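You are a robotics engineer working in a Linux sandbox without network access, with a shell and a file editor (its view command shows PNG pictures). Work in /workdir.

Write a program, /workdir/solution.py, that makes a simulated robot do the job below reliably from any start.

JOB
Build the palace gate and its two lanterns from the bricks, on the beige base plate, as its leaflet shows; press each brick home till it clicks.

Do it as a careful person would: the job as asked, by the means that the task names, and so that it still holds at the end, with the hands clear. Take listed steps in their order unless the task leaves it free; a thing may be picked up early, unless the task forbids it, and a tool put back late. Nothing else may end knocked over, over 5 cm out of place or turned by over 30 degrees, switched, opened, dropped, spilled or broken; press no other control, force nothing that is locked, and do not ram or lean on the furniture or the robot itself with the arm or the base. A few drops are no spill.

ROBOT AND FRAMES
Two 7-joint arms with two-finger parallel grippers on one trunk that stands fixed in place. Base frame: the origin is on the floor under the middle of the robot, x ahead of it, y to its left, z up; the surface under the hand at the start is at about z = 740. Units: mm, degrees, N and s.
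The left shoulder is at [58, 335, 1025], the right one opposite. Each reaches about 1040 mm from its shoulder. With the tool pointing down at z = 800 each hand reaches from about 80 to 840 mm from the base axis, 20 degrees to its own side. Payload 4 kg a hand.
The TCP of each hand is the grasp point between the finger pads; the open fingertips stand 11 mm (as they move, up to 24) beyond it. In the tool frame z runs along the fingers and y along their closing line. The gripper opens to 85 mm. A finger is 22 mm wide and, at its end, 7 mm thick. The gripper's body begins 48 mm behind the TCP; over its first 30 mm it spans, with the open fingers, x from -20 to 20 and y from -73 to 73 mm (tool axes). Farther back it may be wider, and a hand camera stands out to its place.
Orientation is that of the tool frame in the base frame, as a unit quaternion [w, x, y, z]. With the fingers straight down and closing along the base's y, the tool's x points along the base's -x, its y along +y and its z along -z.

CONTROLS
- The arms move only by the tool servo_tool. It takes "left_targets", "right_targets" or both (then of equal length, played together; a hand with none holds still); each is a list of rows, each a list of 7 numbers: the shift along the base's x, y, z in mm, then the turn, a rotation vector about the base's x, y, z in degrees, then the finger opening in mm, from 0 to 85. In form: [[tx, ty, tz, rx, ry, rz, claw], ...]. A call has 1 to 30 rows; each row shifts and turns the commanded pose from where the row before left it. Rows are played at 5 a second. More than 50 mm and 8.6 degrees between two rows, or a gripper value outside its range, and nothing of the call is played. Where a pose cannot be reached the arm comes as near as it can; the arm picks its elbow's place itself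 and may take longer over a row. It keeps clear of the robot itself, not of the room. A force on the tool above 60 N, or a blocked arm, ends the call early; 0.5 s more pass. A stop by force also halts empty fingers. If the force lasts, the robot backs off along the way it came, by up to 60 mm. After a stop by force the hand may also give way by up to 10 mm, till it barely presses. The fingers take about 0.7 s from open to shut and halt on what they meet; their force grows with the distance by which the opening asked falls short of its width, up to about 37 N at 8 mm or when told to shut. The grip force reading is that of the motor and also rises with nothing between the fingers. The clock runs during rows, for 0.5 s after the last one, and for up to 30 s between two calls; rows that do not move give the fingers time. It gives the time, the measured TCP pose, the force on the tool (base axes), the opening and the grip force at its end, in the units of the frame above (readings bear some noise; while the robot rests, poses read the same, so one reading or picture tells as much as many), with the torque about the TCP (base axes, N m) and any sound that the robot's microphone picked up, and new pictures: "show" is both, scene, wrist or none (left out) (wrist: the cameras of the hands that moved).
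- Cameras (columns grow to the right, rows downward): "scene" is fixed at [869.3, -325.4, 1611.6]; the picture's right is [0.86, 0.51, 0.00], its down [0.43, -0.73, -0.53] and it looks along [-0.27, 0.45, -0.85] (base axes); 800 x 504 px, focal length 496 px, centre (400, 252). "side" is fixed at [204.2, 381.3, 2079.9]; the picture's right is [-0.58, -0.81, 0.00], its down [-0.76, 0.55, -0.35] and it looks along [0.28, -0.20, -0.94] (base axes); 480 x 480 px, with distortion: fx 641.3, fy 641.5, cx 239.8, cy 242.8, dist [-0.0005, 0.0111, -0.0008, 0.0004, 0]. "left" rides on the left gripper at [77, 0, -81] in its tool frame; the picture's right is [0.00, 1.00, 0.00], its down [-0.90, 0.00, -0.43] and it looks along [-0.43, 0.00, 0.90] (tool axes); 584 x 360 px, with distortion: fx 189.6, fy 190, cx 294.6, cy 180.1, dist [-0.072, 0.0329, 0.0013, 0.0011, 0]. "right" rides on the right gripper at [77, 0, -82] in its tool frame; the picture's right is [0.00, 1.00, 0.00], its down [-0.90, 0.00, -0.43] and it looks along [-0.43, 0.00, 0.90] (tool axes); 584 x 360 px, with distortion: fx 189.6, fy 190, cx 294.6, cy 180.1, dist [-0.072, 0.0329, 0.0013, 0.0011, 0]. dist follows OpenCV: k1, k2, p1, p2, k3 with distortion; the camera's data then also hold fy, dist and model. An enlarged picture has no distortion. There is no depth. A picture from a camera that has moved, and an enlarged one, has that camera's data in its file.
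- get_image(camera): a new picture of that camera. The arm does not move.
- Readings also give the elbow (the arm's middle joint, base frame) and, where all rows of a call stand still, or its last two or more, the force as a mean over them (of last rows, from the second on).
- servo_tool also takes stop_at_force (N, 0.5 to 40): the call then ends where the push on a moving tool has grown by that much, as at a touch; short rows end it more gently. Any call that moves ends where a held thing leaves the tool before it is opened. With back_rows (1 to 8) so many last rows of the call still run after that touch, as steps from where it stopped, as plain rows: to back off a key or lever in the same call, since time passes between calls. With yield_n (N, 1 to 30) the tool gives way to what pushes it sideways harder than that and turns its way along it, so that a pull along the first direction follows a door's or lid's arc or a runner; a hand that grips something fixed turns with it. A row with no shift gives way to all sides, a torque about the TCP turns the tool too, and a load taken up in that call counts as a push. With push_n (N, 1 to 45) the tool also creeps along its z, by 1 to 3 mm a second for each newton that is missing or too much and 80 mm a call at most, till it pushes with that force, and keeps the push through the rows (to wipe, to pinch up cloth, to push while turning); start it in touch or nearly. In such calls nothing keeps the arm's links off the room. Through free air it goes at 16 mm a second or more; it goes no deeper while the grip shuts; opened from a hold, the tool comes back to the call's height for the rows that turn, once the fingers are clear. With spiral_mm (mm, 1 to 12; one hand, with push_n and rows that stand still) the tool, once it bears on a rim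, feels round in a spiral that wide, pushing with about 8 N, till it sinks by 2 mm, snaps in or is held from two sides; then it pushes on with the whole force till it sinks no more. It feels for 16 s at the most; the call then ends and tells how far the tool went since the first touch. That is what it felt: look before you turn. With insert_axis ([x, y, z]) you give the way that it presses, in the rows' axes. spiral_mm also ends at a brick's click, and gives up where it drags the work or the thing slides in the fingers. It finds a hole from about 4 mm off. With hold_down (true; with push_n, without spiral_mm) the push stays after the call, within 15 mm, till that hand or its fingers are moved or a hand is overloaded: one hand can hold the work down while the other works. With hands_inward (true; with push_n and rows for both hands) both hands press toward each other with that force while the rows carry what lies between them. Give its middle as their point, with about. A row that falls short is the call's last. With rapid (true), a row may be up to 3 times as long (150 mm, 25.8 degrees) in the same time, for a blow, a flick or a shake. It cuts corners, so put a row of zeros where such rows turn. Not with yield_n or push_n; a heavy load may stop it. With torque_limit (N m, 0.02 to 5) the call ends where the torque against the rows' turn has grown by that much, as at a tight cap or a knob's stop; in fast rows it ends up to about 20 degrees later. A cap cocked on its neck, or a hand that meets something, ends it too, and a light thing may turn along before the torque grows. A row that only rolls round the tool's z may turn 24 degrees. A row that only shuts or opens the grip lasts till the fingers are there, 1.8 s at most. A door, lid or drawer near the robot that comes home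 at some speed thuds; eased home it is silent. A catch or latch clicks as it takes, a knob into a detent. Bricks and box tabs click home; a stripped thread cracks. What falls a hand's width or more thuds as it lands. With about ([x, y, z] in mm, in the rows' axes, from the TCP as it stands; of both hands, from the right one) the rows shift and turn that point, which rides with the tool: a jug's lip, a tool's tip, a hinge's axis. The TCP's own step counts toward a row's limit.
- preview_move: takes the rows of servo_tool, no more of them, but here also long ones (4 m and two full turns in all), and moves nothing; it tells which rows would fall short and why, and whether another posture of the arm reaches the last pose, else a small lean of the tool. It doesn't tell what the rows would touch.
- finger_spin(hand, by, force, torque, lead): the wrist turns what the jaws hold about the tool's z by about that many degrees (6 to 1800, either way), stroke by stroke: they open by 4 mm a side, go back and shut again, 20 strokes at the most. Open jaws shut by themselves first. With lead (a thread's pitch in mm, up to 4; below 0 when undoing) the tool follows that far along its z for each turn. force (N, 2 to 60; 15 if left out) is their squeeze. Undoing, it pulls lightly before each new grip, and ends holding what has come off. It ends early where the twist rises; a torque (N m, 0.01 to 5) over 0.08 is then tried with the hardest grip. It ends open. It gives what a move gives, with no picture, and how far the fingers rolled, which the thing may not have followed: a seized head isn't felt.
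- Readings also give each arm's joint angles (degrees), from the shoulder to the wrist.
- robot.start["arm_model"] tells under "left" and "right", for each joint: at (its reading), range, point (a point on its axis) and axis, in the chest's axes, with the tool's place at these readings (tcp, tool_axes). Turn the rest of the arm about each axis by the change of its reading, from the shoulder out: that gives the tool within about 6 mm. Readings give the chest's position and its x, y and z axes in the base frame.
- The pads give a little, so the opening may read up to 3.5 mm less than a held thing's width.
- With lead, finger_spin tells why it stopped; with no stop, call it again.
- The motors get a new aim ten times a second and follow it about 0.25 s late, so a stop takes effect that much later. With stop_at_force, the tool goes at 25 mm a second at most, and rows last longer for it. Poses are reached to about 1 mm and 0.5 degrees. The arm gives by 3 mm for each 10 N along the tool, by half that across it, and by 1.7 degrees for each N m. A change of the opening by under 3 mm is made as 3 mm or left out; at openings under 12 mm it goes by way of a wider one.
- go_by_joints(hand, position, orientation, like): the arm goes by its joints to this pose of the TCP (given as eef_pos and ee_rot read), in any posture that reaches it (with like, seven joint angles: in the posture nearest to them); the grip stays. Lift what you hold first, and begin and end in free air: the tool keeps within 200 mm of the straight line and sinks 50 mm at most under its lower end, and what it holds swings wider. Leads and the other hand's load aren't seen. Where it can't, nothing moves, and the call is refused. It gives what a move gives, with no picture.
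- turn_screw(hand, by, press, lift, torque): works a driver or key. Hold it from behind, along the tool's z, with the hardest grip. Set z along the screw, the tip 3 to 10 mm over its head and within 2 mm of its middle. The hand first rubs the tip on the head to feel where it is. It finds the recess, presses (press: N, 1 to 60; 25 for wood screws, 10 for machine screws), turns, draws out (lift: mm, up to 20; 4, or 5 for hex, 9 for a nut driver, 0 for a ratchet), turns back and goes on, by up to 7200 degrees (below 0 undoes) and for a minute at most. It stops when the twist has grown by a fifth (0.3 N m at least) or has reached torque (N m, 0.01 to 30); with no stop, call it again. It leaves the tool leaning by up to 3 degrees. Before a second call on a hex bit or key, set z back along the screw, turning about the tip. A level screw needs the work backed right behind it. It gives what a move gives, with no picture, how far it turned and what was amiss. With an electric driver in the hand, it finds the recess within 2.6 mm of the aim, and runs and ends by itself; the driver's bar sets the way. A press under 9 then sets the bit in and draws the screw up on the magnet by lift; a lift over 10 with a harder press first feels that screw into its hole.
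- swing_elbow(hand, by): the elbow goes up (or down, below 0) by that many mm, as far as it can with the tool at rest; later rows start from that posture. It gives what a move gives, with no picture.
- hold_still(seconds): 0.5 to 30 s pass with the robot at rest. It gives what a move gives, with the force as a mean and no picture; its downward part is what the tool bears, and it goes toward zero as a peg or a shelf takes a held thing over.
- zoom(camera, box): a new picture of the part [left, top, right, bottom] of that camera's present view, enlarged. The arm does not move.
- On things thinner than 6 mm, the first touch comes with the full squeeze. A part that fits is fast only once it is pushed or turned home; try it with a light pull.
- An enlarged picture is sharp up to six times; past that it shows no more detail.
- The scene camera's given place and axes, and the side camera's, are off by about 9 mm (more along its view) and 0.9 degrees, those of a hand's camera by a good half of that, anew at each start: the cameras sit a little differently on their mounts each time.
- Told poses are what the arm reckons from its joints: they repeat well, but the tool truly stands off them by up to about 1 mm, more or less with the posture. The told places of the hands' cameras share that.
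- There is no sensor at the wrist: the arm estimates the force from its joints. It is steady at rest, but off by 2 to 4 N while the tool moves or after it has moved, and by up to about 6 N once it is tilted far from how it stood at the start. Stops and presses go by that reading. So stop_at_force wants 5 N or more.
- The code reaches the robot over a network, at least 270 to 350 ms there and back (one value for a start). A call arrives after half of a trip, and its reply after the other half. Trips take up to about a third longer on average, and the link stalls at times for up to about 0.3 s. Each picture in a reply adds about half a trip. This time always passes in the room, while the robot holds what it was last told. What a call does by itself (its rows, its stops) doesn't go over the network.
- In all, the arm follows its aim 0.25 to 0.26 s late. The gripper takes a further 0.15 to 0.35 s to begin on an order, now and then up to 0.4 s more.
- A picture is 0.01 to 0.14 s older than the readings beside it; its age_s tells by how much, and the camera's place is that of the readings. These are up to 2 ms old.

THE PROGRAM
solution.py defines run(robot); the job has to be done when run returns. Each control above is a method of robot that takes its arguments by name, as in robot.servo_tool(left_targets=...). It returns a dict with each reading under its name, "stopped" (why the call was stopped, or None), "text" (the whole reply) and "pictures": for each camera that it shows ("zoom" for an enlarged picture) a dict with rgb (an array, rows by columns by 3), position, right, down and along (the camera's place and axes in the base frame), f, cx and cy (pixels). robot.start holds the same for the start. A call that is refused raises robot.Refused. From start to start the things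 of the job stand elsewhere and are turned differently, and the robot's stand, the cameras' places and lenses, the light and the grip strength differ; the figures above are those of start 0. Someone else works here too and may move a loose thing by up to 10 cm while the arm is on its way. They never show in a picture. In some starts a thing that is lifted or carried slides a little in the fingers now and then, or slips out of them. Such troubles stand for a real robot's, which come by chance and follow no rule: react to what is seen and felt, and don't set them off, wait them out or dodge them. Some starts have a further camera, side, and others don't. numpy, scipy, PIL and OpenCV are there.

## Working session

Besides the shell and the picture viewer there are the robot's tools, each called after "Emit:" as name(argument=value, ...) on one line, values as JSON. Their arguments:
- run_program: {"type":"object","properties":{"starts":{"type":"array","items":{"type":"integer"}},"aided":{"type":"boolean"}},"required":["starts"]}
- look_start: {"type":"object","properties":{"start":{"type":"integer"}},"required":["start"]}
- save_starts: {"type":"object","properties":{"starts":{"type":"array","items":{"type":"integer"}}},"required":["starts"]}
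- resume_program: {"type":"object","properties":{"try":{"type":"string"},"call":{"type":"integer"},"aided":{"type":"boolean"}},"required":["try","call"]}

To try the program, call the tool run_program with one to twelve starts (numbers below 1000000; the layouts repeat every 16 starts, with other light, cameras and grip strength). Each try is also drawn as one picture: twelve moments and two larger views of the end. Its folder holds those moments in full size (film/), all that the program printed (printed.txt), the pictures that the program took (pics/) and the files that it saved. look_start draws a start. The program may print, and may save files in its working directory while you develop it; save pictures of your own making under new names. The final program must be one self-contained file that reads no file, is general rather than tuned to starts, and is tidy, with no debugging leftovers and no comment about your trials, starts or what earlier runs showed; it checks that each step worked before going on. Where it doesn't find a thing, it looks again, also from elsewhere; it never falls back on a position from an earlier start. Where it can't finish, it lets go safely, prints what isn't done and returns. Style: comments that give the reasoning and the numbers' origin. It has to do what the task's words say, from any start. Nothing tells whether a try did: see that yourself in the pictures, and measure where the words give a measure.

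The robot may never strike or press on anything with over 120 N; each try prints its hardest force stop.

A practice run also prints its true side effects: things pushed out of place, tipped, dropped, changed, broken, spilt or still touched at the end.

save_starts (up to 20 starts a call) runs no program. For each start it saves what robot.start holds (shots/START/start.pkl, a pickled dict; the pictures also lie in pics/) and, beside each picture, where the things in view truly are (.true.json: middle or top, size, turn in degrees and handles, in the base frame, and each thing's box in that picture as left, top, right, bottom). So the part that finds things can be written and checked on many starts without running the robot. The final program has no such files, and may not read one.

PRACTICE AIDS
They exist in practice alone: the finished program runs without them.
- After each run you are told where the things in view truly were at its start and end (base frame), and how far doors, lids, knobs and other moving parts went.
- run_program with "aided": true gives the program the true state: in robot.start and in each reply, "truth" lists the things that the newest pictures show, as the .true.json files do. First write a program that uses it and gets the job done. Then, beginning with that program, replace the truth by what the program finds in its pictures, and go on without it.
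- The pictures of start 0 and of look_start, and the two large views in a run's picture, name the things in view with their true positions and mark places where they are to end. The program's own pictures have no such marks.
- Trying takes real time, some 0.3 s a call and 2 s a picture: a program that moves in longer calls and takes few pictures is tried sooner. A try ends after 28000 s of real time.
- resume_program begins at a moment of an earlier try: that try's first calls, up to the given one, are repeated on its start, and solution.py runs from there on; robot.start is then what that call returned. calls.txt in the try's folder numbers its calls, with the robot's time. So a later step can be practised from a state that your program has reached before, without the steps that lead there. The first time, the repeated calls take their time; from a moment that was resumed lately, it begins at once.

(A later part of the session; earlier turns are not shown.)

Emit:
run_program(starts=[220,221,222,223,224,225,226,227,228,229,230,231])

```text
start 220: the program ran to its end; ended at 1133 s after 606 calls; force stops 0; side effects: none; picture: runs/022_start220/film.png
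truly, at the start (base frame, mm): beige base plate middle [674.0, 26.0, 745.0], turned -95.0 degrees; grey two-by-three brick middle [549.0, 118.0, 752.0], turned -115.0 degrees; grey two-by-three brick middle [806.0, 390.0, 752.0], turned -94.0 degrees; red two-by-two brick middle [473.0, -188.0, 752.0], turned -76.0 degrees; red two-by-two brick middle [483.0, -122.0, 752.0], turned -111.0 degrees; teal two-by-six brick middle [639.0, 400.0, 752.0], turned 102.0 degrees; black two-by-three sloped brick middle [670.0, -241.0, 752.0], turned -98.0 degrees; yellow two-by-two brick middle [562.0, -146.0, 752.0], turned -102.0 degrees; black two-by-three sloped brick middle [521.0, 46.0, 752.0], turned -10.0 degrees; red two-by-two brick middle [467.0, 289.0, 752.0], turned 61.0 degrees; red two-by-two brick middle [566.0, -309.0, 752.0], turned -120.0 degrees; teal two-by-four brick middle [566.0, 309.0, 752.0], turned -88.0 degrees; black two-by-three sloped brick middle [469.0, -57.0, 752.0], turned 164.0 degrees; black two-by-three sloped brick middle [420.0, 102.0, 752.0], turned 95.0 degrees; yellow round brick middle [504.0, -281.0, 752.0], turned -55.0 degrees; white round brick middle [588.0, 223.0, 752.0], turned -98.0 degrees
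truly, at the end (base frame, mm): beige base plate middle [680.0, 29.0, 745.0], turned -95.0 degrees; grey two-by-three brick middle [645.0, -9.0, 758.0], turned -94.0 degrees; grey two-by-three brick middle [651.0, 71.0, 758.0], turned -95.0 degrees; red two-by-two brick middle [646.0, 15.0, 835.0], turned -95.0 degrees; red two-by-two brick middle [645.0, -1.0, 777.0], turned -94.0 degrees; teal two-by-six brick middle [648.0, 31.0, 797.0], turned 85.0 degrees; black two-by-three sloped brick middle [650.0, 55.0, 873.0], turned 85.0 degrees; yellow two-by-two brick middle [648.0, 31.0, 816.0], turned -95.0 degrees; black two-by-three sloped brick middle [644.0, -9.0, 816.0], turned -95.0 degrees; red two-by-two brick middle [650.0, 63.0, 777.0], turned 85.0 degrees; red two-by-two brick middle [649.0, 47.0, 835.0], turned -95.0 degrees; teal two-by-four brick middle [648.0, 31.0, 854.0], turned -95.0 degrees; black two-by-three sloped brick middle [646.0, 7.0, 873.0], turned -95.0 degrees; black two-by-three sloped brick middle [651.0, 71.0, 816.0], turned 85.0 degrees; yellow round brick middle [648.0, 31.0, 893.0], turned -95.0 degrees; white round brick middle [733.0, 89.0, 758.0], turned -95.0 degrees
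20 of 20 bricks are home.

start 221: the program ran to its end; ended at 1080 s after 568 calls; force stops 0; side effects: none; picture: runs/022_start221/film.png
truly, at the start (base frame, mm): beige base plate middle [559.0, 64.0, 745.0], turned -62.0 degrees; grey two-by-three brick middle [506.0, -148.0, 752.0], turned -70.0 degrees; grey two-by-three brick middle [786.0, 403.0, 752.0], turned -58.0 degrees; red two-by-two brick middle [422.0, -90.0, 752.0], turned -105.0 degrees; red two-by-two brick middle [544.0, -87.0, 752.0], turned -79.0 degrees; teal two-by-six brick middle [644.0, 456.0, 752.0], turned 87.0 degrees; black two-by-three sloped brick middle [736.0, -80.0, 752.0], turned 124.0 degrees; yellow two-by-two brick middle [654.0, -97.0, 752.0], turned -76.0 degrees; black two-by-three sloped brick middle [702.0, 206.0, 752.0], turned 97.0 degrees; red two-by-two brick middle [494.0, 307.0, 752.0], turned 98.0 degrees; red two-by-two brick middle [639.0, -153.0, 752.0], turned -107.0 degrees; teal two-by-four brick middle [464.0, 391.0, 752.0], turned -112.0 degrees; black two-by-three sloped brick middle [388.0, 182.0, 752.0], turned 17.0 degrees; black two-by-three sloped brick middle [443.0, 248.0, 752.0], turned -18.0 degrees; yellow round brick middle [717.0, 73.0, 752.0], turned 114.0 degrees; white round brick middle [516.0, 215.0, 752.0], turned -119.0 degrees
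truly, at the end (base frame, mm): beige base plate middle [555.0, 64.0, 745.0], turned -62.0 degrees; grey two-by-three brick middle [565.0, 114.0, 758.0], turned -62.0 degrees; grey two-by-three brick middle [603.0, 44.0, 758.0], turned -62.0 degrees; red two-by-two brick middle [599.0, 51.0, 777.0], turned -62.0 degrees; red two-by-two brick middle [568.0, 107.0, 777.0], turned -62.0 degrees; teal two-by-six brick middle [583.0, 79.0, 797.0], turned 118.0 degrees; black two-by-three sloped brick middle [572.0, 100.0, 873.0], turned 118.0 degrees; yellow two-by-two brick middle [583.0, 79.0, 816.0], turned -62.0 degrees; black two-by-three sloped brick middle [595.0, 58.0, 873.0], turned -62.0 degrees; red two-by-two brick middle [576.0, 93.0, 835.0], turned 118.0 degrees; red two-by-two brick middle [591.0, 65.0, 835.0], turned -62.0 degrees; teal two-by-four brick middle [583.0, 79.0, 854.0], turned -62.0 degrees; black two-by-three sloped brick middle [565.0, 114.0, 816.0], turned 118.0 degrees; black two-by-three sloped brick middle [602.0, 44.0, 816.0], turned -62.0 degrees; yellow round brick middle [583.0, 79.0, 893.0], turned 118.0 degrees; white round brick middle [483.0, 98.0, 758.0], turned -152.0 degrees
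20 of 20 bricks are home.

start 222: the program ran to its end; ended at 1006 s after 542 calls; force stops 0; side effects: none; picture: runs/022_start222/film.png
truly, at the start (base frame, mm): beige base plate middle [524.0, 148.0, 745.0], turned 0.0 degrees; grey two-by-three brick middle [618.0, -182.0, 752.0], turned 0.0 degrees; grey two-by-three brick middle [619.0, 470.0, 752.0], turned -66.0 degrees; red two-by-two brick middle [505.0, -22.0, 752.0], turned -102.0 degrees; red two-by-two brick middle [529.0, -87.0, 752.0], turned -106.0 degrees; teal two-by-six brick middle [697.0, 421.0, 752.0], turned 77.0 degrees; black two-by-three sloped brick middle [435.0, 19.0, 752.0], turned 68.0 degrees; yellow two-by-two brick middle [395.0, -76.0, 752.0], turned -120.0 degrees; black two-by-three sloped brick middle [338.0, 32.0, 752.0], turned 148.0 degrees; red two-by-two brick middle [444.0, 385.0, 752.0], turned 53.0 degrees; red two-by-two brick middle [498.0, -207.0, 752.0], turned -87.0 degrees; teal two-by-four brick middle [464.0, 304.0, 752.0], turned -71.0 degrees; black two-by-three sloped brick middle [513.0, 464.0, 752.0], turned 159.0 degrees; black two-by-three sloped brick middle [350.0, 245.0, 752.0], turned 137.0 degrees; yellow round brick middle [549.0, -335.0, 752.0], turned 94.0 degrees; white round brick middle [420.0, 483.0, 752.0], turned 126.0 degrees
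truly, at the end (base frame, mm): beige base plate middle [524.0, 144.0, 745.0], turned -1.0 degrees; grey two-by-three brick middle [564.0, 176.0, 758.0], turned -1.0 degrees; grey two-by-three brick middle [484.0, 177.0, 758.0], turned -1.0 degrees; red two-by-two brick middle [492.0, 177.0, 777.0], turned -91.0 degrees; red two-by-two brick middle [508.0, 177.0, 835.0], turned -91.0 degrees; teal two-by-six brick middle [524.0, 176.0, 797.0], turned -1.0 degrees; black two-by-three sloped brick middle [564.0, 176.0, 816.0], turned -1.0 degrees; yellow two-by-two brick middle [524.0, 176.0, 816.0], turned -91.0 degrees; black two-by-three sloped brick middle [500.0, 177.0, 873.0], turned 179.0 degrees; red two-by-two brick middle [556.0, 176.0, 777.0], turned -1.0 degrees; red two-by-two brick middle [540.0, 176.0, 835.0], turned -1.0 degrees; teal two-by-four brick middle [524.0, 176.0, 854.0], turned 179.0 degrees; black two-by-three sloped brick middle [548.0, 176.0, 874.0], turned -1.0 degrees; black two-by-three sloped brick middle [484.0, 177.0, 816.0], turned 179.0 degrees; yellow round brick middle [524.0, 176.0, 893.0], turned 89.0 degrees; white round brick middle [587.0, 95.0, 758.0], turned 89.0 degrees
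20 of 20 bricks are home.

start 223: the program ran to its end; ended at 1100 s after 590 calls; force stops 0; side effects: none; picture: runs/022_start223/film.png
truly, at the start (base frame, mm): beige base plate middle [547.0, 4.0, 745.0], turned -138.0 degrees; grey two-by-three brick middle [554.0, -375.0, 752.0], turned -59.0 degrees; grey two-by-three brick middle [627.0, 313.0, 752.0], turned 88.0 degrees; red two-by-two brick middle [476.0, -147.0, 752.0], turned -94.0 degrees; red two-by-two brick middle [568.0, -157.0, 752.0], turned -75.0 degrees; teal two-by-six brick middle [623.0, 417.0, 752.0], turned 67.0 degrees; black two-by-three sloped brick middle [760.0, 11.0, 752.0], turned 150.0 degrees; yellow two-by-two brick middle [613.0, -211.0, 752.0], turned -89.0 degrees; black two-by-three sloped brick middle [712.0, 374.0, 752.0], turned 129.0 degrees; red two-by-two brick middle [635.0, 179.0, 752.0], turned 64.0 degrees; red two-by-two brick middle [606.0, -290.0, 752.0], turned -77.0 degrees; teal two-by-four brick middle [550.0, 291.0, 752.0], turned -85.0 degrees; black two-by-three sloped brick middle [765.0, 122.0, 752.0], turned 60.0 degrees; black two-by-three sloped brick middle [496.0, 162.0, 752.0], turned 115.0 degrees; yellow round brick middle [464.0, -296.0, 752.0], turned -110.0 degrees; white round brick middle [509.0, 394.0, 752.0], turned -69.0 degrees
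truly, at the end (base frame, mm): beige base plate middle [548.0, 4.0, 745.0], turned -139.0 degrees; grey two-by-three brick middle [557.0, 54.0, 758.0], turned 41.0 degrees; grey two-by-three brick middle [497.0, 2.0, 758.0], turned 41.0 degrees; red two-by-two brick middle [551.0, 49.0, 777.0], turned -49.0 degrees; red two-by-two brick middle [503.0, 7.0, 777.0], turned -49.0 degrees; teal two-by-six brick middle [527.0, 28.0, 797.0], turned 41.0 degrees; black two-by-three sloped brick middle [509.0, 12.0, 873.0], turned -139.0 degrees; yellow two-by-two brick middle [527.0, 28.0, 816.0], turned -49.0 degrees; black two-by-three sloped brick middle [557.0, 54.0, 816.0], turned 41.0 degrees; red two-by-two brick middle [515.0, 17.0, 835.0], turned 41.0 degrees; red two-by-two brick middle [539.0, 39.0, 835.0], turned -49.0 degrees; teal two-by-four brick middle [527.0, 28.0, 854.0], turned -139.0 degrees; black two-by-three sloped brick middle [545.0, 44.0, 873.0], turned 41.0 degrees; black two-by-three sloped brick middle [497.0, 2.0, 816.0], turned -139.0 degrees; yellow round brick middle [527.0, 28.0, 893.0], turned -49.0 degrees; white round brick middle [532.0, -74.0, 758.0], turned -139.0 degrees
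20 of 20 bricks are home.

start 224: the program ran to its end; ended at 1121 s after 572 calls; force stops 0; side effects: none; picture: runs/022_start224/film.png
truly, at the start (base frame, mm): beige base plate middle [576.0, 76.0, 745.0], turned 169.0 degrees; grey two-by-three brick middle [501.0, -57.0, 752.0], turned 68.0 degrees; grey two-by-three brick middle [749.0, 282.0, 752.0], turned 160.0 degrees; red two-by-two brick middle [428.0, -36.0, 752.0], turned -76.0 degrees; red two-by-two brick middle [604.0, -92.0, 752.0], turned -91.0 degrees; teal two-by-six brick middle [760.0, 439.0, 752.0], turned 83.0 degrees; black two-by-three sloped brick middle [768.0, 39.0, 752.0], turned -94.0 degrees; yellow two-by-two brick middle [662.0, -97.0, 752.0], turned -74.0 degrees; black two-by-three sloped brick middle [447.0, 40.0, 752.0], turned 78.0 degrees; red two-by-two brick middle [435.0, 297.0, 752.0], turned 77.0 degrees; red two-by-two brick middle [686.0, -240.0, 752.0], turned -106.0 degrees; teal two-by-four brick middle [512.0, 393.0, 752.0], turned -52.0 degrees; black two-by-three sloped brick middle [584.0, 410.0, 752.0], turned 98.0 degrees; black two-by-three sloped brick middle [678.0, 500.0, 752.0], turned 5.0 degrees; yellow round brick middle [643.0, -156.0, 752.0], turned -91.0 degrees; white round brick middle [517.0, 268.0, 752.0], turned 72.0 degrees
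truly, at the end (base frame, mm): beige base plate middle [576.0, 76.0, 745.0], turned 170.0 degrees; grey two-by-three brick middle [610.0, 37.0, 758.0], turned 170.0 degrees; grey two-by-three brick middle [531.0, 52.0, 758.0], turned 170.0 degrees; red two-by-two brick middle [539.0, 50.0, 777.0], turned -100.0 degrees; red two-by-two brick middle [602.0, 39.0, 777.0], turned -100.0 degrees; teal two-by-six brick middle [570.0, 45.0, 797.0], turned -10.0 degrees; black two-by-three sloped brick middle [594.0, 40.0, 873.0], turned -11.0 degrees; yellow two-by-two brick middle [570.0, 45.0, 816.0], turned -10.0 degrees; black two-by-three sloped brick middle [610.0, 37.0, 816.0], turned -10.0 degrees; red two-by-two brick middle [586.0, 42.0, 835.0], turned 80.0 degrees; red two-by-two brick middle [555.0, 48.0, 835.0], turned -101.0 degrees; teal two-by-four brick middle [570.0, 45.0, 854.0], turned -11.0 degrees; black two-by-three sloped brick middle [531.0, 52.0, 816.0], turned 170.0 degrees; black two-by-three sloped brick middle [547.0, 49.0, 873.0], turned 169.0 degrees; yellow round brick middle [570.0, 45.0, 893.0], turned -101.0 degrees; white round brick middle [648.0, 112.0, 758.0], turned 79.0 degrees
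20 of 20 bricks are home.

start 225: the program ran to its end; ended at 1084 s after 584 calls; force stops 0; side effects: none; picture: runs/022_start225/film.png
truly, at the start (base frame, mm): beige base plate middle [696.0, -33.0, 745.0], turned 157.0 degrees; grey two-by-three brick middle [451.0, -24.0, 752.0], turned 55.0 degrees; grey two-by-three brick middle [673.0, 124.0, 752.0], turned 127.0 degrees; red two-by-two brick middle [488.0, -154.0, 752.0], turned -100.0 degrees; red two-by-two brick middle [537.0, -40.0, 752.0], turned -51.0 degrees; teal two-by-six brick middle [674.0, 417.0, 752.0], turned 110.0 degrees; black two-by-three sloped brick middle [791.0, -211.0, 752.0], turned 97.0 degrees; yellow two-by-two brick middle [564.0, -209.0, 752.0], turned -62.0 degrees; black two-by-three sloped brick middle [759.0, 368.0, 752.0], turned 50.0 degrees; red two-by-two brick middle [561.0, 332.0, 752.0], turned 87.0 degrees; red two-by-two brick middle [662.0, -188.0, 752.0], turned -103.0 degrees; teal two-by-four brick middle [533.0, 193.0, 752.0], turned -92.0 degrees; black two-by-three sloped brick middle [749.0, 192.0, 752.0], turned 71.0 degrees; black two-by-three sloped brick middle [605.0, 113.0, 752.0], turned 96.0 degrees; yellow round brick middle [597.0, -292.0, 752.0], turned -135.0 degrees; white round brick middle [783.0, 268.0, 752.0], turned 151.0 degrees
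truly, at the end (base frame, mm): beige base plate middle [694.0, -27.0, 745.0], turned 158.0 degrees; grey two-by-three brick middle [744.0, -13.0, 758.0], turned 158.0 degrees; grey two-by-three brick middle [670.0, 17.0, 758.0], turned 158.0 degrees; red two-by-two brick middle [736.0, -10.0, 777.0], turned -112.0 degrees; red two-by-two brick middle [677.0, 14.0, 777.0], turned -22.0 degrees; teal two-by-six brick middle [707.0, 2.0, 797.0], turned -22.0 degrees; black two-by-three sloped brick middle [729.0, -7.0, 873.0], turned -22.0 degrees; yellow two-by-two brick middle [707.0, 2.0, 816.0], turned -22.0 degrees; black two-by-three sloped brick middle [744.0, -13.0, 816.0], turned -22.0 degrees; red two-by-two brick middle [692.0, 8.0, 835.0], turned 68.0 degrees; red two-by-two brick middle [721.0, -4.0, 835.0], turned -112.0 degrees; teal two-by-four brick middle [706.0, 2.0, 854.0], turned -22.0 degrees; black two-by-three sloped brick middle [684.0, 11.0, 873.0], turned 158.0 degrees; black two-by-three sloped brick middle [669.0, 17.0, 816.0], turned 158.0 degrees; yellow round brick middle [706.0, 2.0, 893.0], turned -112.0 degrees; white round brick middle [736.0, -96.0, 758.0], turned 68.0 degrees
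20 of 20 bricks are home.

start 226: the program ran to its end; ended at 960 s after 520 calls; force stops 0; side effects: none; picture: runs/022_start226/film.png
truly, at the start (base frame, mm): beige base plate middle [605.0, 16.0, 745.0], turned 79.0 degrees; grey two-by-three brick middle [461.0, -56.0, 752.0], turned 158.0 degrees; grey two-by-three brick middle [438.0, 336.0, 752.0], turned 41.0 degrees; red two-by-two brick middle [546.0, -145.0, 752.0], turned -108.0 degrees; red two-by-two brick middle [651.0, -117.0, 752.0], turned -127.0 degrees; teal two-by-six brick middle [751.0, 252.0, 752.0], turned 96.0 degrees; black two-by-three sloped brick middle [499.0, -311.0, 752.0], turned -138.0 degrees; yellow two-by-two brick middle [667.0, -252.0, 752.0], turned -116.0 degrees; black two-by-three sloped brick middle [449.0, 87.0, 752.0], turned 150.0 degrees; red two-by-two brick middle [456.0, 237.0, 752.0], turned 95.0 degrees; red two-by-two brick middle [438.0, -156.0, 752.0], turned -67.0 degrees; teal two-by-four brick middle [561.0, 262.0, 752.0], turned -124.0 degrees; black two-by-three sloped brick middle [525.0, 181.0, 752.0], turned -30.0 degrees; black two-by-three sloped brick middle [708.0, 155.0, 752.0], turned 43.0 degrees; yellow round brick middle [773.0, -83.0, 752.0], turned 1.0 degrees; white round brick middle [736.0, 410.0, 752.0], turned -65.0 degrees
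truly, at the end (base frame, mm): beige base plate middle [607.0, 14.0, 745.0], turned 78.0 degrees; grey two-by-three brick middle [568.0, -19.0, 758.0], turned 78.0 degrees; grey two-by-three brick middle [584.0, 60.0, 758.0], turned 78.0 degrees; red two-by-two brick middle [570.0, -11.0, 777.0], turned -102.0 degrees; red two-by-two brick middle [573.0, 5.0, 835.0], turned -102.0 degrees; teal two-by-six brick middle [576.0, 21.0, 797.0], turned 78.0 degrees; black two-by-three sloped brick middle [581.0, 44.0, 873.0], turned 78.0 degrees; yellow two-by-two brick middle [576.0, 21.0, 816.0], turned -102.0 degrees; black two-by-three sloped brick middle [584.0, 60.0, 816.0], turned 78.0 degrees; red two-by-two brick middle [580.0, 36.0, 835.0], turned 78.0 degrees; red two-by-two brick middle [583.0, 52.0, 777.0], turned -12.0 degrees; teal two-by-four brick middle [576.0, 21.0, 854.0], turned -102.0 degrees; black two-by-three sloped brick middle [568.0, -19.0, 816.0], turned -102.0 degrees; black two-by-three sloped brick middle [572.0, -3.0, 873.0], turned -102.0 degrees; yellow round brick middle [576.0, 21.0, 893.0], turned 78.0 degrees; white round brick middle [641.0, -58.0, 758.0], turned -12.0 degrees
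20 of 20 bricks are home.

start 227: the program ran to its end; ended at 336 s after 161 calls; force stops 0; side effects: none; picture: runs/022_start227/film.png
truly, at the start (base frame, mm): beige base plate middle [527.0, 78.0, 745.0], turned 103.0 degrees; grey two-by-three brick middle [479.0, -53.0, 752.0], turned 176.0 degrees; grey two-by-three brick middle [782.0, 397.0, 752.0], turned -129.0 degrees; red two-by-two brick middle [412.0, -73.0, 752.0], turned -85.0 degrees; red two-by-two brick middle [557.0, -138.0, 752.0], turned -96.0 degrees; teal two-by-six brick middle [521.0, 416.0, 752.0], turned 74.0 degrees; black two-by-three sloped brick middle [659.0, -78.0, 752.0], turned -178.0 degrees; yellow two-by-two brick middle [461.0, -160.0, 752.0], turned -110.0 degrees; black two-by-three sloped brick middle [444.0, 356.0, 752.0], turned 98.0 degrees; red two-by-two brick middle [389.0, 255.0, 752.0], turned 72.0 degrees; red two-by-two brick middle [590.0, -200.0, 752.0], turned -89.0 degrees; teal two-by-four brick middle [466.0, 280.0, 752.0], turned -77.0 degrees; black two-by-three sloped brick middle [400.0, 162.0, 752.0], turned -64.0 degrees; black two-by-three sloped brick middle [677.0, 298.0, 752.0], turned -93.0 degrees; yellow round brick middle [667.0, 75.0, 752.0], turned -96.0 degrees; white round brick middle [317.0, 352.0, 752.0], turned -30.0 degrees
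truly, at the end (base frame, mm): beige base plate middle [527.0, 78.0, 745.0], turned 102.0 degrees; grey two-by-three brick middle [550.0, 124.0, 758.0], turned -78.0 degrees; grey two-by-three brick middle [833.0, 402.0, 752.0], turned -131.0 degrees; red two-by-two brick middle [412.0, -73.0, 752.0], turned -85.0 degrees; red two-by-two brick middle [557.0, -138.0, 752.0], turned -96.0 degrees; teal two-by-six brick middle [521.0, 416.0, 752.0], turned 74.0 degrees; black two-by-three sloped brick middle [659.0, -78.0, 752.0], turned -178.0 degrees; yellow two-by-two brick middle [461.0, -160.0, 752.0], turned -110.0 degrees; black two-by-three sloped brick middle [444.0, 356.0, 752.0], turned 98.0 degrees; red two-by-two brick middle [389.0, 255.0, 752.0], turned 72.0 degrees; red two-by-two brick middle [590.0, -200.0, 752.0], turned -89.0 degrees; teal two-by-four brick middle [466.0, 280.0, 752.0], turned -77.0 degrees; black two-by-three sloped brick middle [400.0, 162.0, 752.0], turned -64.0 degrees; black two-by-three sloped brick middle [677.0, 298.0, 752.0], turned -93.0 degrees; yellow round brick middle [667.0, 75.0, 752.0], turned -96.0 degrees; white round brick middle [317.0, 352.0, 752.0], turned -30.0 degrees
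Not finished: there is no way to bring a grey 2x3 to its place. Still to do: grey 2x3, red 2x2, red 2x2, teal 2x6, yellow 2x2, black slope, black slope, red 2x2, red 2x2, teal 2x4, black slope, black slope, yellow round, white round, white round, orange 2x2, orange 2x2, black cap, black cap.
1 of 20 bricks are home.

start 228: the program ran to its end; ended at 1024 s after 566 calls; force stops 0; side effects: none; picture: runs/022_start228/film.png
truly, at the start (base frame, mm): beige base plate middle [660.0, 67.0, 745.0], turned 3.0 degrees; grey two-by-three brick middle [715.0, -81.0, 752.0], turned 161.0 degrees; grey two-by-three brick middle [495.0, 145.0, 752.0], turned -30.0 degrees; red two-by-two brick middle [436.0, -139.0, 752.0], turned -108.0 degrees; red two-by-two brick middle [538.0, -182.0, 752.0], turned -62.0 degrees; teal two-by-six brick middle [634.0, 421.0, 752.0], turned 87.0 degrees; black two-by-three sloped brick middle [478.0, -13.0, 752.0], turned 113.0 degrees; yellow two-by-two brick middle [527.0, -120.0, 752.0], turned -87.0 degrees; black two-by-three sloped brick middle [454.0, 333.0, 752.0], turned -47.0 degrees; red two-by-two brick middle [504.0, 238.0, 752.0], turned 102.0 degrees; red two-by-two brick middle [612.0, -315.0, 752.0], turned -117.0 degrees; teal two-by-four brick middle [561.0, 257.0, 752.0], turned -83.0 degrees; black two-by-three sloped brick middle [437.0, 231.0, 752.0], turned 147.0 degrees; black two-by-three sloped brick middle [747.0, 307.0, 752.0], turned 76.0 degrees; yellow round brick middle [448.0, -293.0, 752.0], turned -9.0 degrees; white round brick middle [521.0, 328.0, 752.0], turned -55.0 degrees
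truly, at the end (base frame, mm): beige base plate middle [660.0, 75.0, 745.0], turned 3.0 degrees; grey two-by-three brick middle [621.0, 41.0, 758.0], turned -177.0 degrees; grey two-by-three brick middle [701.0, 45.0, 758.0], turned 3.0 degrees; red two-by-two brick middle [629.0, 41.0, 777.0], turned -87.0 degrees; red two-by-two brick middle [693.0, 44.0, 777.0], turned 3.0 degrees; teal two-by-six brick middle [661.0, 43.0, 797.0], turned 3.0 degrees; black two-by-three sloped brick middle [621.0, 41.0, 816.0], turned -177.0 degrees; yellow two-by-two brick middle [661.0, 43.0, 816.0], turned -87.0 degrees; black two-by-three sloped brick middle [685.0, 44.0, 873.0], turned 3.0 degrees; red two-by-two brick middle [677.0, 44.0, 835.0], turned 93.0 degrees; red two-by-two brick middle [645.0, 42.0, 835.0], turned -87.0 degrees; teal two-by-four brick middle [661.0, 43.0, 854.0], turned -177.0 degrees; black two-by-three sloped brick middle [637.0, 42.0, 873.0], turned -177.0 degrees; black two-by-three sloped brick middle [701.0, 45.0, 816.0], turned 3.0 degrees; yellow round brick middle [661.0, 43.0, 893.0], turned 3.0 degrees; white round brick middle [721.0, 126.0, 758.0], turned 3.0 degrees
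20 of 20 bricks are home.

start 229: the program ran to its end; ended at 1061 s after 597 calls; force stops 0; side effects: none; picture: runs/022_start229/film.png
truly, at the start (base frame, mm): beige base plate middle [636.0, 105.0, 745.0], turned 71.0 degrees; grey two-by-three brick middle [430.0, -135.0, 752.0], turned -120.0 degrees; grey two-by-three brick middle [560.0, 369.0, 752.0], turned -141.0 degrees; red two-by-two brick middle [591.0, -36.0, 752.0], turned -113.0 degrees; red two-by-two brick middle [672.0, -50.0, 752.0], turned -86.0 degrees; teal two-by-six brick middle [696.0, 446.0, 752.0], turned 108.0 degrees; black two-by-three sloped brick middle [508.0, -54.0, 752.0], turned -105.0 degrees; yellow two-by-two brick middle [699.0, -158.0, 752.0], turned -53.0 degrees; black two-by-three sloped brick middle [436.0, 319.0, 752.0], turned 3.0 degrees; red two-by-two brick middle [487.0, 257.0, 752.0], turned 69.0 degrees; red two-by-two brick middle [497.0, -118.0, 752.0], turned -107.0 degrees; teal two-by-four brick middle [627.0, 365.0, 752.0], turned -88.0 degrees; black two-by-three sloped brick middle [791.0, 90.0, 752.0], turned -155.0 degrees; black two-by-three sloped brick middle [769.0, 421.0, 752.0], turned -8.0 degrees; yellow round brick middle [506.0, 13.0, 752.0], turned 129.0 degrees; white round brick middle [738.0, 272.0, 752.0], turned -44.0 degrees
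truly, at the end (base frame, mm): beige base plate middle [640.0, 104.0, 745.0], turned 71.0 degrees; grey two-by-three brick middle [597.0, 77.0, 758.0], turned -109.0 degrees; grey two-by-three brick middle [623.0, 153.0, 758.0], turned -109.0 degrees; red two-by-two brick middle [600.0, 84.0, 777.0], turned -109.0 degrees; red two-by-two brick middle [615.0, 130.0, 835.0], turned -19.0 degrees; teal two-by-six brick middle [610.0, 115.0, 797.0], turned 71.0 degrees; black two-by-three sloped brick middle [597.0, 77.0, 816.0], turned -109.0 degrees; yellow two-by-two brick middle [610.0, 115.0, 816.0], turned -19.0 degrees; black two-by-three sloped brick middle [623.0, 152.0, 816.0], turned 71.0 degrees; red two-by-two brick middle [620.0, 145.0, 777.0], turned 71.0 degrees; red two-by-two brick middle [605.0, 99.0, 835.0], turned -109.0 degrees; teal two-by-four brick middle [610.0, 115.0, 854.0], turned -109.0 degrees; black two-by-three sloped brick middle [618.0, 137.0, 873.0], turned 71.0 degrees; black two-by-three sloped brick middle [603.0, 92.0, 874.0], turned -109.0 degrees; yellow round brick middle [610.0, 115.0, 893.0], turned 161.0 degrees; white round brick middle [665.0, 28.0, 758.0], turned -19.0 degrees
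20 of 20 bricks are home.

start 230: the program ran to its end; ended at 965 s after 535 calls; force stops 0; side effects: none; picture: runs/022_start230/film.png
truly, at the start (base frame, mm): beige base plate middle [542.0, 28.0, 745.0], turned 139.0 degrees; grey two-by-three brick middle [690.0, -337.0, 752.0], turned 62.0 degrees; grey two-by-three brick middle [788.0, 144.0, 752.0], turned -48.0 degrees; red two-by-two brick middle [520.0, -187.0, 752.0], turned -78.0 degrees; red two-by-two brick middle [610.0, -171.0, 752.0], turned -100.0 degrees; teal two-by-six brick middle [585.0, 413.0, 752.0], turned 110.0 degrees; black two-by-three sloped brick middle [428.0, -261.0, 752.0], turned -57.0 degrees; yellow two-by-two brick middle [663.0, -110.0, 752.0], turned -125.0 degrees; black two-by-three sloped brick middle [433.0, 414.0, 752.0], turned 44.0 degrees; red two-by-two brick middle [443.0, 177.0, 752.0], turned 100.0 degrees; red two-by-two brick middle [608.0, -291.0, 752.0], turned -91.0 degrees; teal two-by-four brick middle [668.0, 353.0, 752.0], turned -96.0 degrees; black two-by-three sloped brick middle [720.0, 87.0, 752.0], turned -95.0 degrees; black two-by-three sloped brick middle [567.0, 222.0, 752.0], turned -118.0 degrees; yellow round brick middle [497.0, -325.0, 752.0], turned -37.0 degrees; white round brick middle [800.0, 332.0, 752.0], turned 30.0 degrees
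truly, at the end (base frame, mm): beige base plate middle [545.0, 30.0, 745.0], turned 141.0 degrees; grey two-by-three brick middle [556.0, -20.0, 758.0], turned 141.0 degrees; grey two-by-three brick middle [494.0, 31.0, 758.0], turned -39.0 degrees; red two-by-two brick middle [500.0, 25.0, 777.0], turned -39.0 degrees; red two-by-two brick middle [537.0, -5.0, 835.0], turned -130.0 degrees; teal two-by-six brick middle [525.0, 5.0, 797.0], turned 141.0 degrees; black two-by-three sloped brick middle [556.0, -20.0, 816.0], turned -40.0 degrees; yellow two-by-two brick middle [525.0, 5.0, 816.0], turned -130.0 degrees; black two-by-three sloped brick middle [506.0, 20.0, 873.0], turned 140.0 degrees; red two-by-two brick middle [550.0, -15.0, 777.0], turned 51.0 degrees; red two-by-two brick middle [512.0, 15.0, 835.0], turned -40.0 degrees; teal two-by-four brick middle [525.0, 5.0, 854.0], turned 140.0 degrees; black two-by-three sloped brick middle [543.0, -10.0, 874.0], turned -40.0 degrees; black two-by-three sloped brick middle [494.0, 31.0, 816.0], turned 141.0 degrees; yellow round brick middle [524.0, 5.0, 893.0], turned -39.0 degrees; white round brick middle [526.0, 108.0, 758.0], turned -39.0 degrees
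20 of 20 bricks are home.

start 231: the program ran to its end; ended at 1084 s after 598 calls; force stops 0; side effects: none; picture: runs/022_start231/film.png
truly, at the start (base frame, mm): beige base plate middle [661.0, -18.0, 745.0], turned 11.0 degrees; grey two-by-three brick middle [497.0, 78.0, 752.0], turned -161.0 degrees; grey two-by-three brick middle [474.0, 341.0, 752.0], turned 122.0 degrees; red two-by-two brick middle [563.0, -167.0, 752.0], turned -112.0 degrees; red two-by-two brick middle [534.0, -94.0, 752.0], turned -91.0 degrees; teal two-by-six brick middle [770.0, 288.0, 752.0], turned 81.0 degrees; black two-by-three sloped brick middle [439.0, -28.0, 752.0], turned 83.0 degrees; yellow two-by-two brick middle [648.0, -135.0, 752.0], turned -55.0 degrees; black two-by-three sloped brick middle [594.0, 442.0, 752.0], turned -83.0 degrees; red two-by-two brick middle [460.0, 266.0, 752.0], turned 86.0 degrees; red two-by-two brick middle [429.0, -233.0, 752.0], turned -72.0 degrees; teal two-by-four brick middle [624.0, 311.0, 752.0], turned -66.0 degrees; black two-by-three sloped brick middle [702.0, 171.0, 752.0], turned 22.0 degrees; black two-by-three sloped brick middle [435.0, 164.0, 752.0], turned 153.0 degrees; yellow round brick middle [551.0, 148.0, 752.0], turned -25.0 degrees; white round brick middle [528.0, 214.0, 752.0], turned 4.0 degrees
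truly, at the end (base frame, mm): beige base plate middle [662.0, -15.0, 745.0], turned 10.0 degrees; grey two-by-three brick middle [707.0, -40.0, 758.0], turned -170.0 degrees; grey two-by-three brick middle [629.0, -54.0, 758.0], turned 10.0 degrees; red two-by-two brick middle [636.0, -52.0, 777.0], turned -80.0 degrees; red two-by-two brick middle [699.0, -41.0, 777.0], turned -80.0 degrees; teal two-by-six brick middle [668.0, -47.0, 796.0], turned 10.0 degrees; black two-by-three sloped brick middle [707.0, -39.0, 816.0], turned 10.0 degrees; yellow two-by-two brick middle [668.0, -46.0, 816.0], turned 10.0 degrees; black two-by-three sloped brick middle [644.0, -50.0, 873.0], turned -170.0 degrees; red two-by-two brick middle [652.0, -49.0, 835.0], turned 100.0 degrees; red two-by-two brick middle [684.0, -44.0, 835.0], turned -80.0 degrees; teal two-by-four brick middle [668.0, -46.0, 854.0], turned -170.0 degrees; black two-by-three sloped brick middle [691.0, -42.0, 873.0], turned 10.0 degrees; black two-by-three sloped brick middle [628.0, -53.0, 816.0], turned -170.0 degrees; yellow round brick middle [668.0, -46.0, 893.0], turned -80.0 degrees; white round brick middle [717.0, 43.0, 758.0], turned 10.0 degrees
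20 of 20 bricks are home.
```

```bash
cd /workdir; grep -v "^    " runs/022_start227/log.txt | cut -c1-220 | sed -n 1,70p
```

```text
travel left [[590.0, 137.0, 1000.0]]  
travel left [[590.0, 377.0, 1000.0]]  
travel right [[590.0, -277.0, 1000.0]]  
travel right [[590.0, -37.0, 1000.0]]  
travel left [[420.0, 330.0, 1010.0]]  
travel right [[505.0, 105.0, 890.0]]  
travel right [[489.0, 51.0, 865.0]]  
travel right [[549.0, 44.0, 890.0]]  
worst 0.12 3
mount right [-1.15  8.4   1.34] [-0.55 -0.23  0.43] [526.22  79.92] 102.68 [0.93, 0.91, 0.92, 0.96]
travel right [[533.0, -169.0, 950.0], [420.0, -330.0, 1010.0]]  
travel left [[512.0, 37.0, 890.0]]  
travel left [[485.0, 86.0, 865.0]]  
travel left [[543.0, 105.0, 890.0]]  
worst 0.22 3
mount left [-2.6  -1.43 14.09] [-0.13 -0.21  0.  ] [528.14  78.04] 102.68 [0.9, 0.91, 0.94, 0.93]
survey [528.14  78.04] 102.68 [(array([764., 144.]), -8.0), (array([599., 495.]), -1.0)] 20 []
PLAN 0 grey 2x3 [477.92 -51.9  749.6 ] left final up [0. 0. 1.] release [0. 0. 1.] down [ 0.  0. -1.] w 32 cost 9
travel left [[478.0, -52.0, 808.0]]  
sight grey 2x3 ('0.77', array([ 1.98, -1.69,  0.  ]), array([ 0.  ,  0.  , -0.09]))
held 0.67 [-0.9  -0.39 29.59] d [-0.36 -0.39 -0.31] [-0.06 -0.25 -0.26]
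travel left [[550.0, 123.0, 806.0]]  
held 0.69 [-0.01 -0.02 29.53] d [ 0.89  0.37 -0.06] [ 0.12 -0.14  0.  ]
seat 0.89 0.79 [0.08 0.21 0.11] [-0.05  0.03  0.02]
held 0.71 [ 0.06  0.09 29.5 ] d [ 0.07  0.11 -0.03] [0.04 0.1  0.03]
seat 0.88 0.64 [ 0.31 -0.41 -0.1 ] [-0.07  0.07 -0.11]
LANDED 0 2.40 moved [ 0.32 -0.43 -3.22] miss [-0.19  0.01 -3.49] [-0.1   0.01 -0.02]
   P 12 0.4 [-1.62  0.38 13.74] 0
   P 21 3.0 [-1.41  0.37 18.37] 1
PUSHED 0 grey 2x3 clicks 1 grip 25.00
seat 0.87 0.82 [-0.07  0.12 -0.14] [-0.05  0.04 -0.01]
INSPECT 0 grey 2x3 0.72 gap 0.32 [ 0.23  0.03 -0.  ] True
PLAN 1 grey 2x3 [783.45 397.58 749.6 ] left [725. 384.] up [0. 0. 1.] release [0. 0. 1.] down [ 0.09  0.11 -0.99] w 48 cost 39
travel left [[779.0, 392.0, 806.0]]  
sight grey 2x3 ('0.73', array([-0.11, -0.56,  0.  ]), array([0.  , 0.  , 0.09]))
SETBACK 1 the grey 2x3 needs another grip
PLAN 1 grey 2x3 [783.34 397.02 749.6 ] left [725. 384.] up [0. 0. 1.] release [0. 0. 1.] down [ 0.19  0.02 -0.98] w 48 cost 39
travel left [[777.0, 393.0, 808.0]]  
sight grey 2x3 ('0.74', array([0.09, 0.16, 0.  ]), array([ 0.  ,  0.  , -0.05]))
SETBACK 1 the fingers did not close on the grey 2x3
travel left [[780.0, 397.0, 960.0], [720.0, 368.0, 960.0]]  
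ROUND plate 0.00 0.00 [528.47  77.95] found [('grey 2x3', array([834.35, 403.11, 749.6 ]), 0.8105974905199809)] missing []
SETBACK 1 there is no way to bring a grey 2x3 to its place
travel left [[716.0, 414.0, 960.0]]  
ROUND plate 0.00 0.00 [528.47  77.95] found [] missing []
SETBACK 1 there is no way to bring a grey 2x3 to its place
travel left [[719.0, 376.0, 960.0]]  
ROUND plate 0.00 0.00 [528.47  77.95] found [] missing []
SETBACK 1 there is no way to bring a grey 2x3 to its place
travel left [[716.0, 408.0, 960.0]]  
ROUND plate 0.74 0.39 [528.1   77.81] found [] missing []
SETBACK 1 there is no way to bring a grey 2x3 to its place
travel left [[633.0, 361.0, 960.0], [720.0, 374.0, 960.0]]  
ROUND plate 0.67 0.64 [528.06  77.87] found [] missing []
SETBACK 1 there is no way to bring a grey 2x3 to its place
travel left [[690.0, 372.0, 1060.0], [687.0, 407.0, 1060.0], [716.0, 411.0, 960.0]]  
ROUND plate 0.00 0.00 [528.06  77.87] found [] missing []
SETBACK 1 there is no way to bring a grey 2x3 to its place
travel left [[718.0, 392.0, 960.0]]  
ROUND plate 0.93 0.02 [528.06  77.87] found [] missing []
SETBACK 1 there is no way to bring a grey 2x3 to its place
travel left [[720.0, 370.0, 960.0]]  
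ROUND plate 0.00 0.00 [528.06  77.87] found [] missing []
SETBACK 1 there is no way to bring a grey 2x3 to its place
travel left [[716.0, 414.0, 960.0]]  
ROUND plate 0.00 0.00 [528.06  77.87] found [] missing []
SETBACK 1 there is no way to bring a grey 2x3 to its place
travel left [[719.0, 376.0, 960.0]]  
ROUND plate 0.00 0.00 [528.06  77.87] found [] missing []
SETBACK 1 there is no way to bring a grey 2x3 to its place
```

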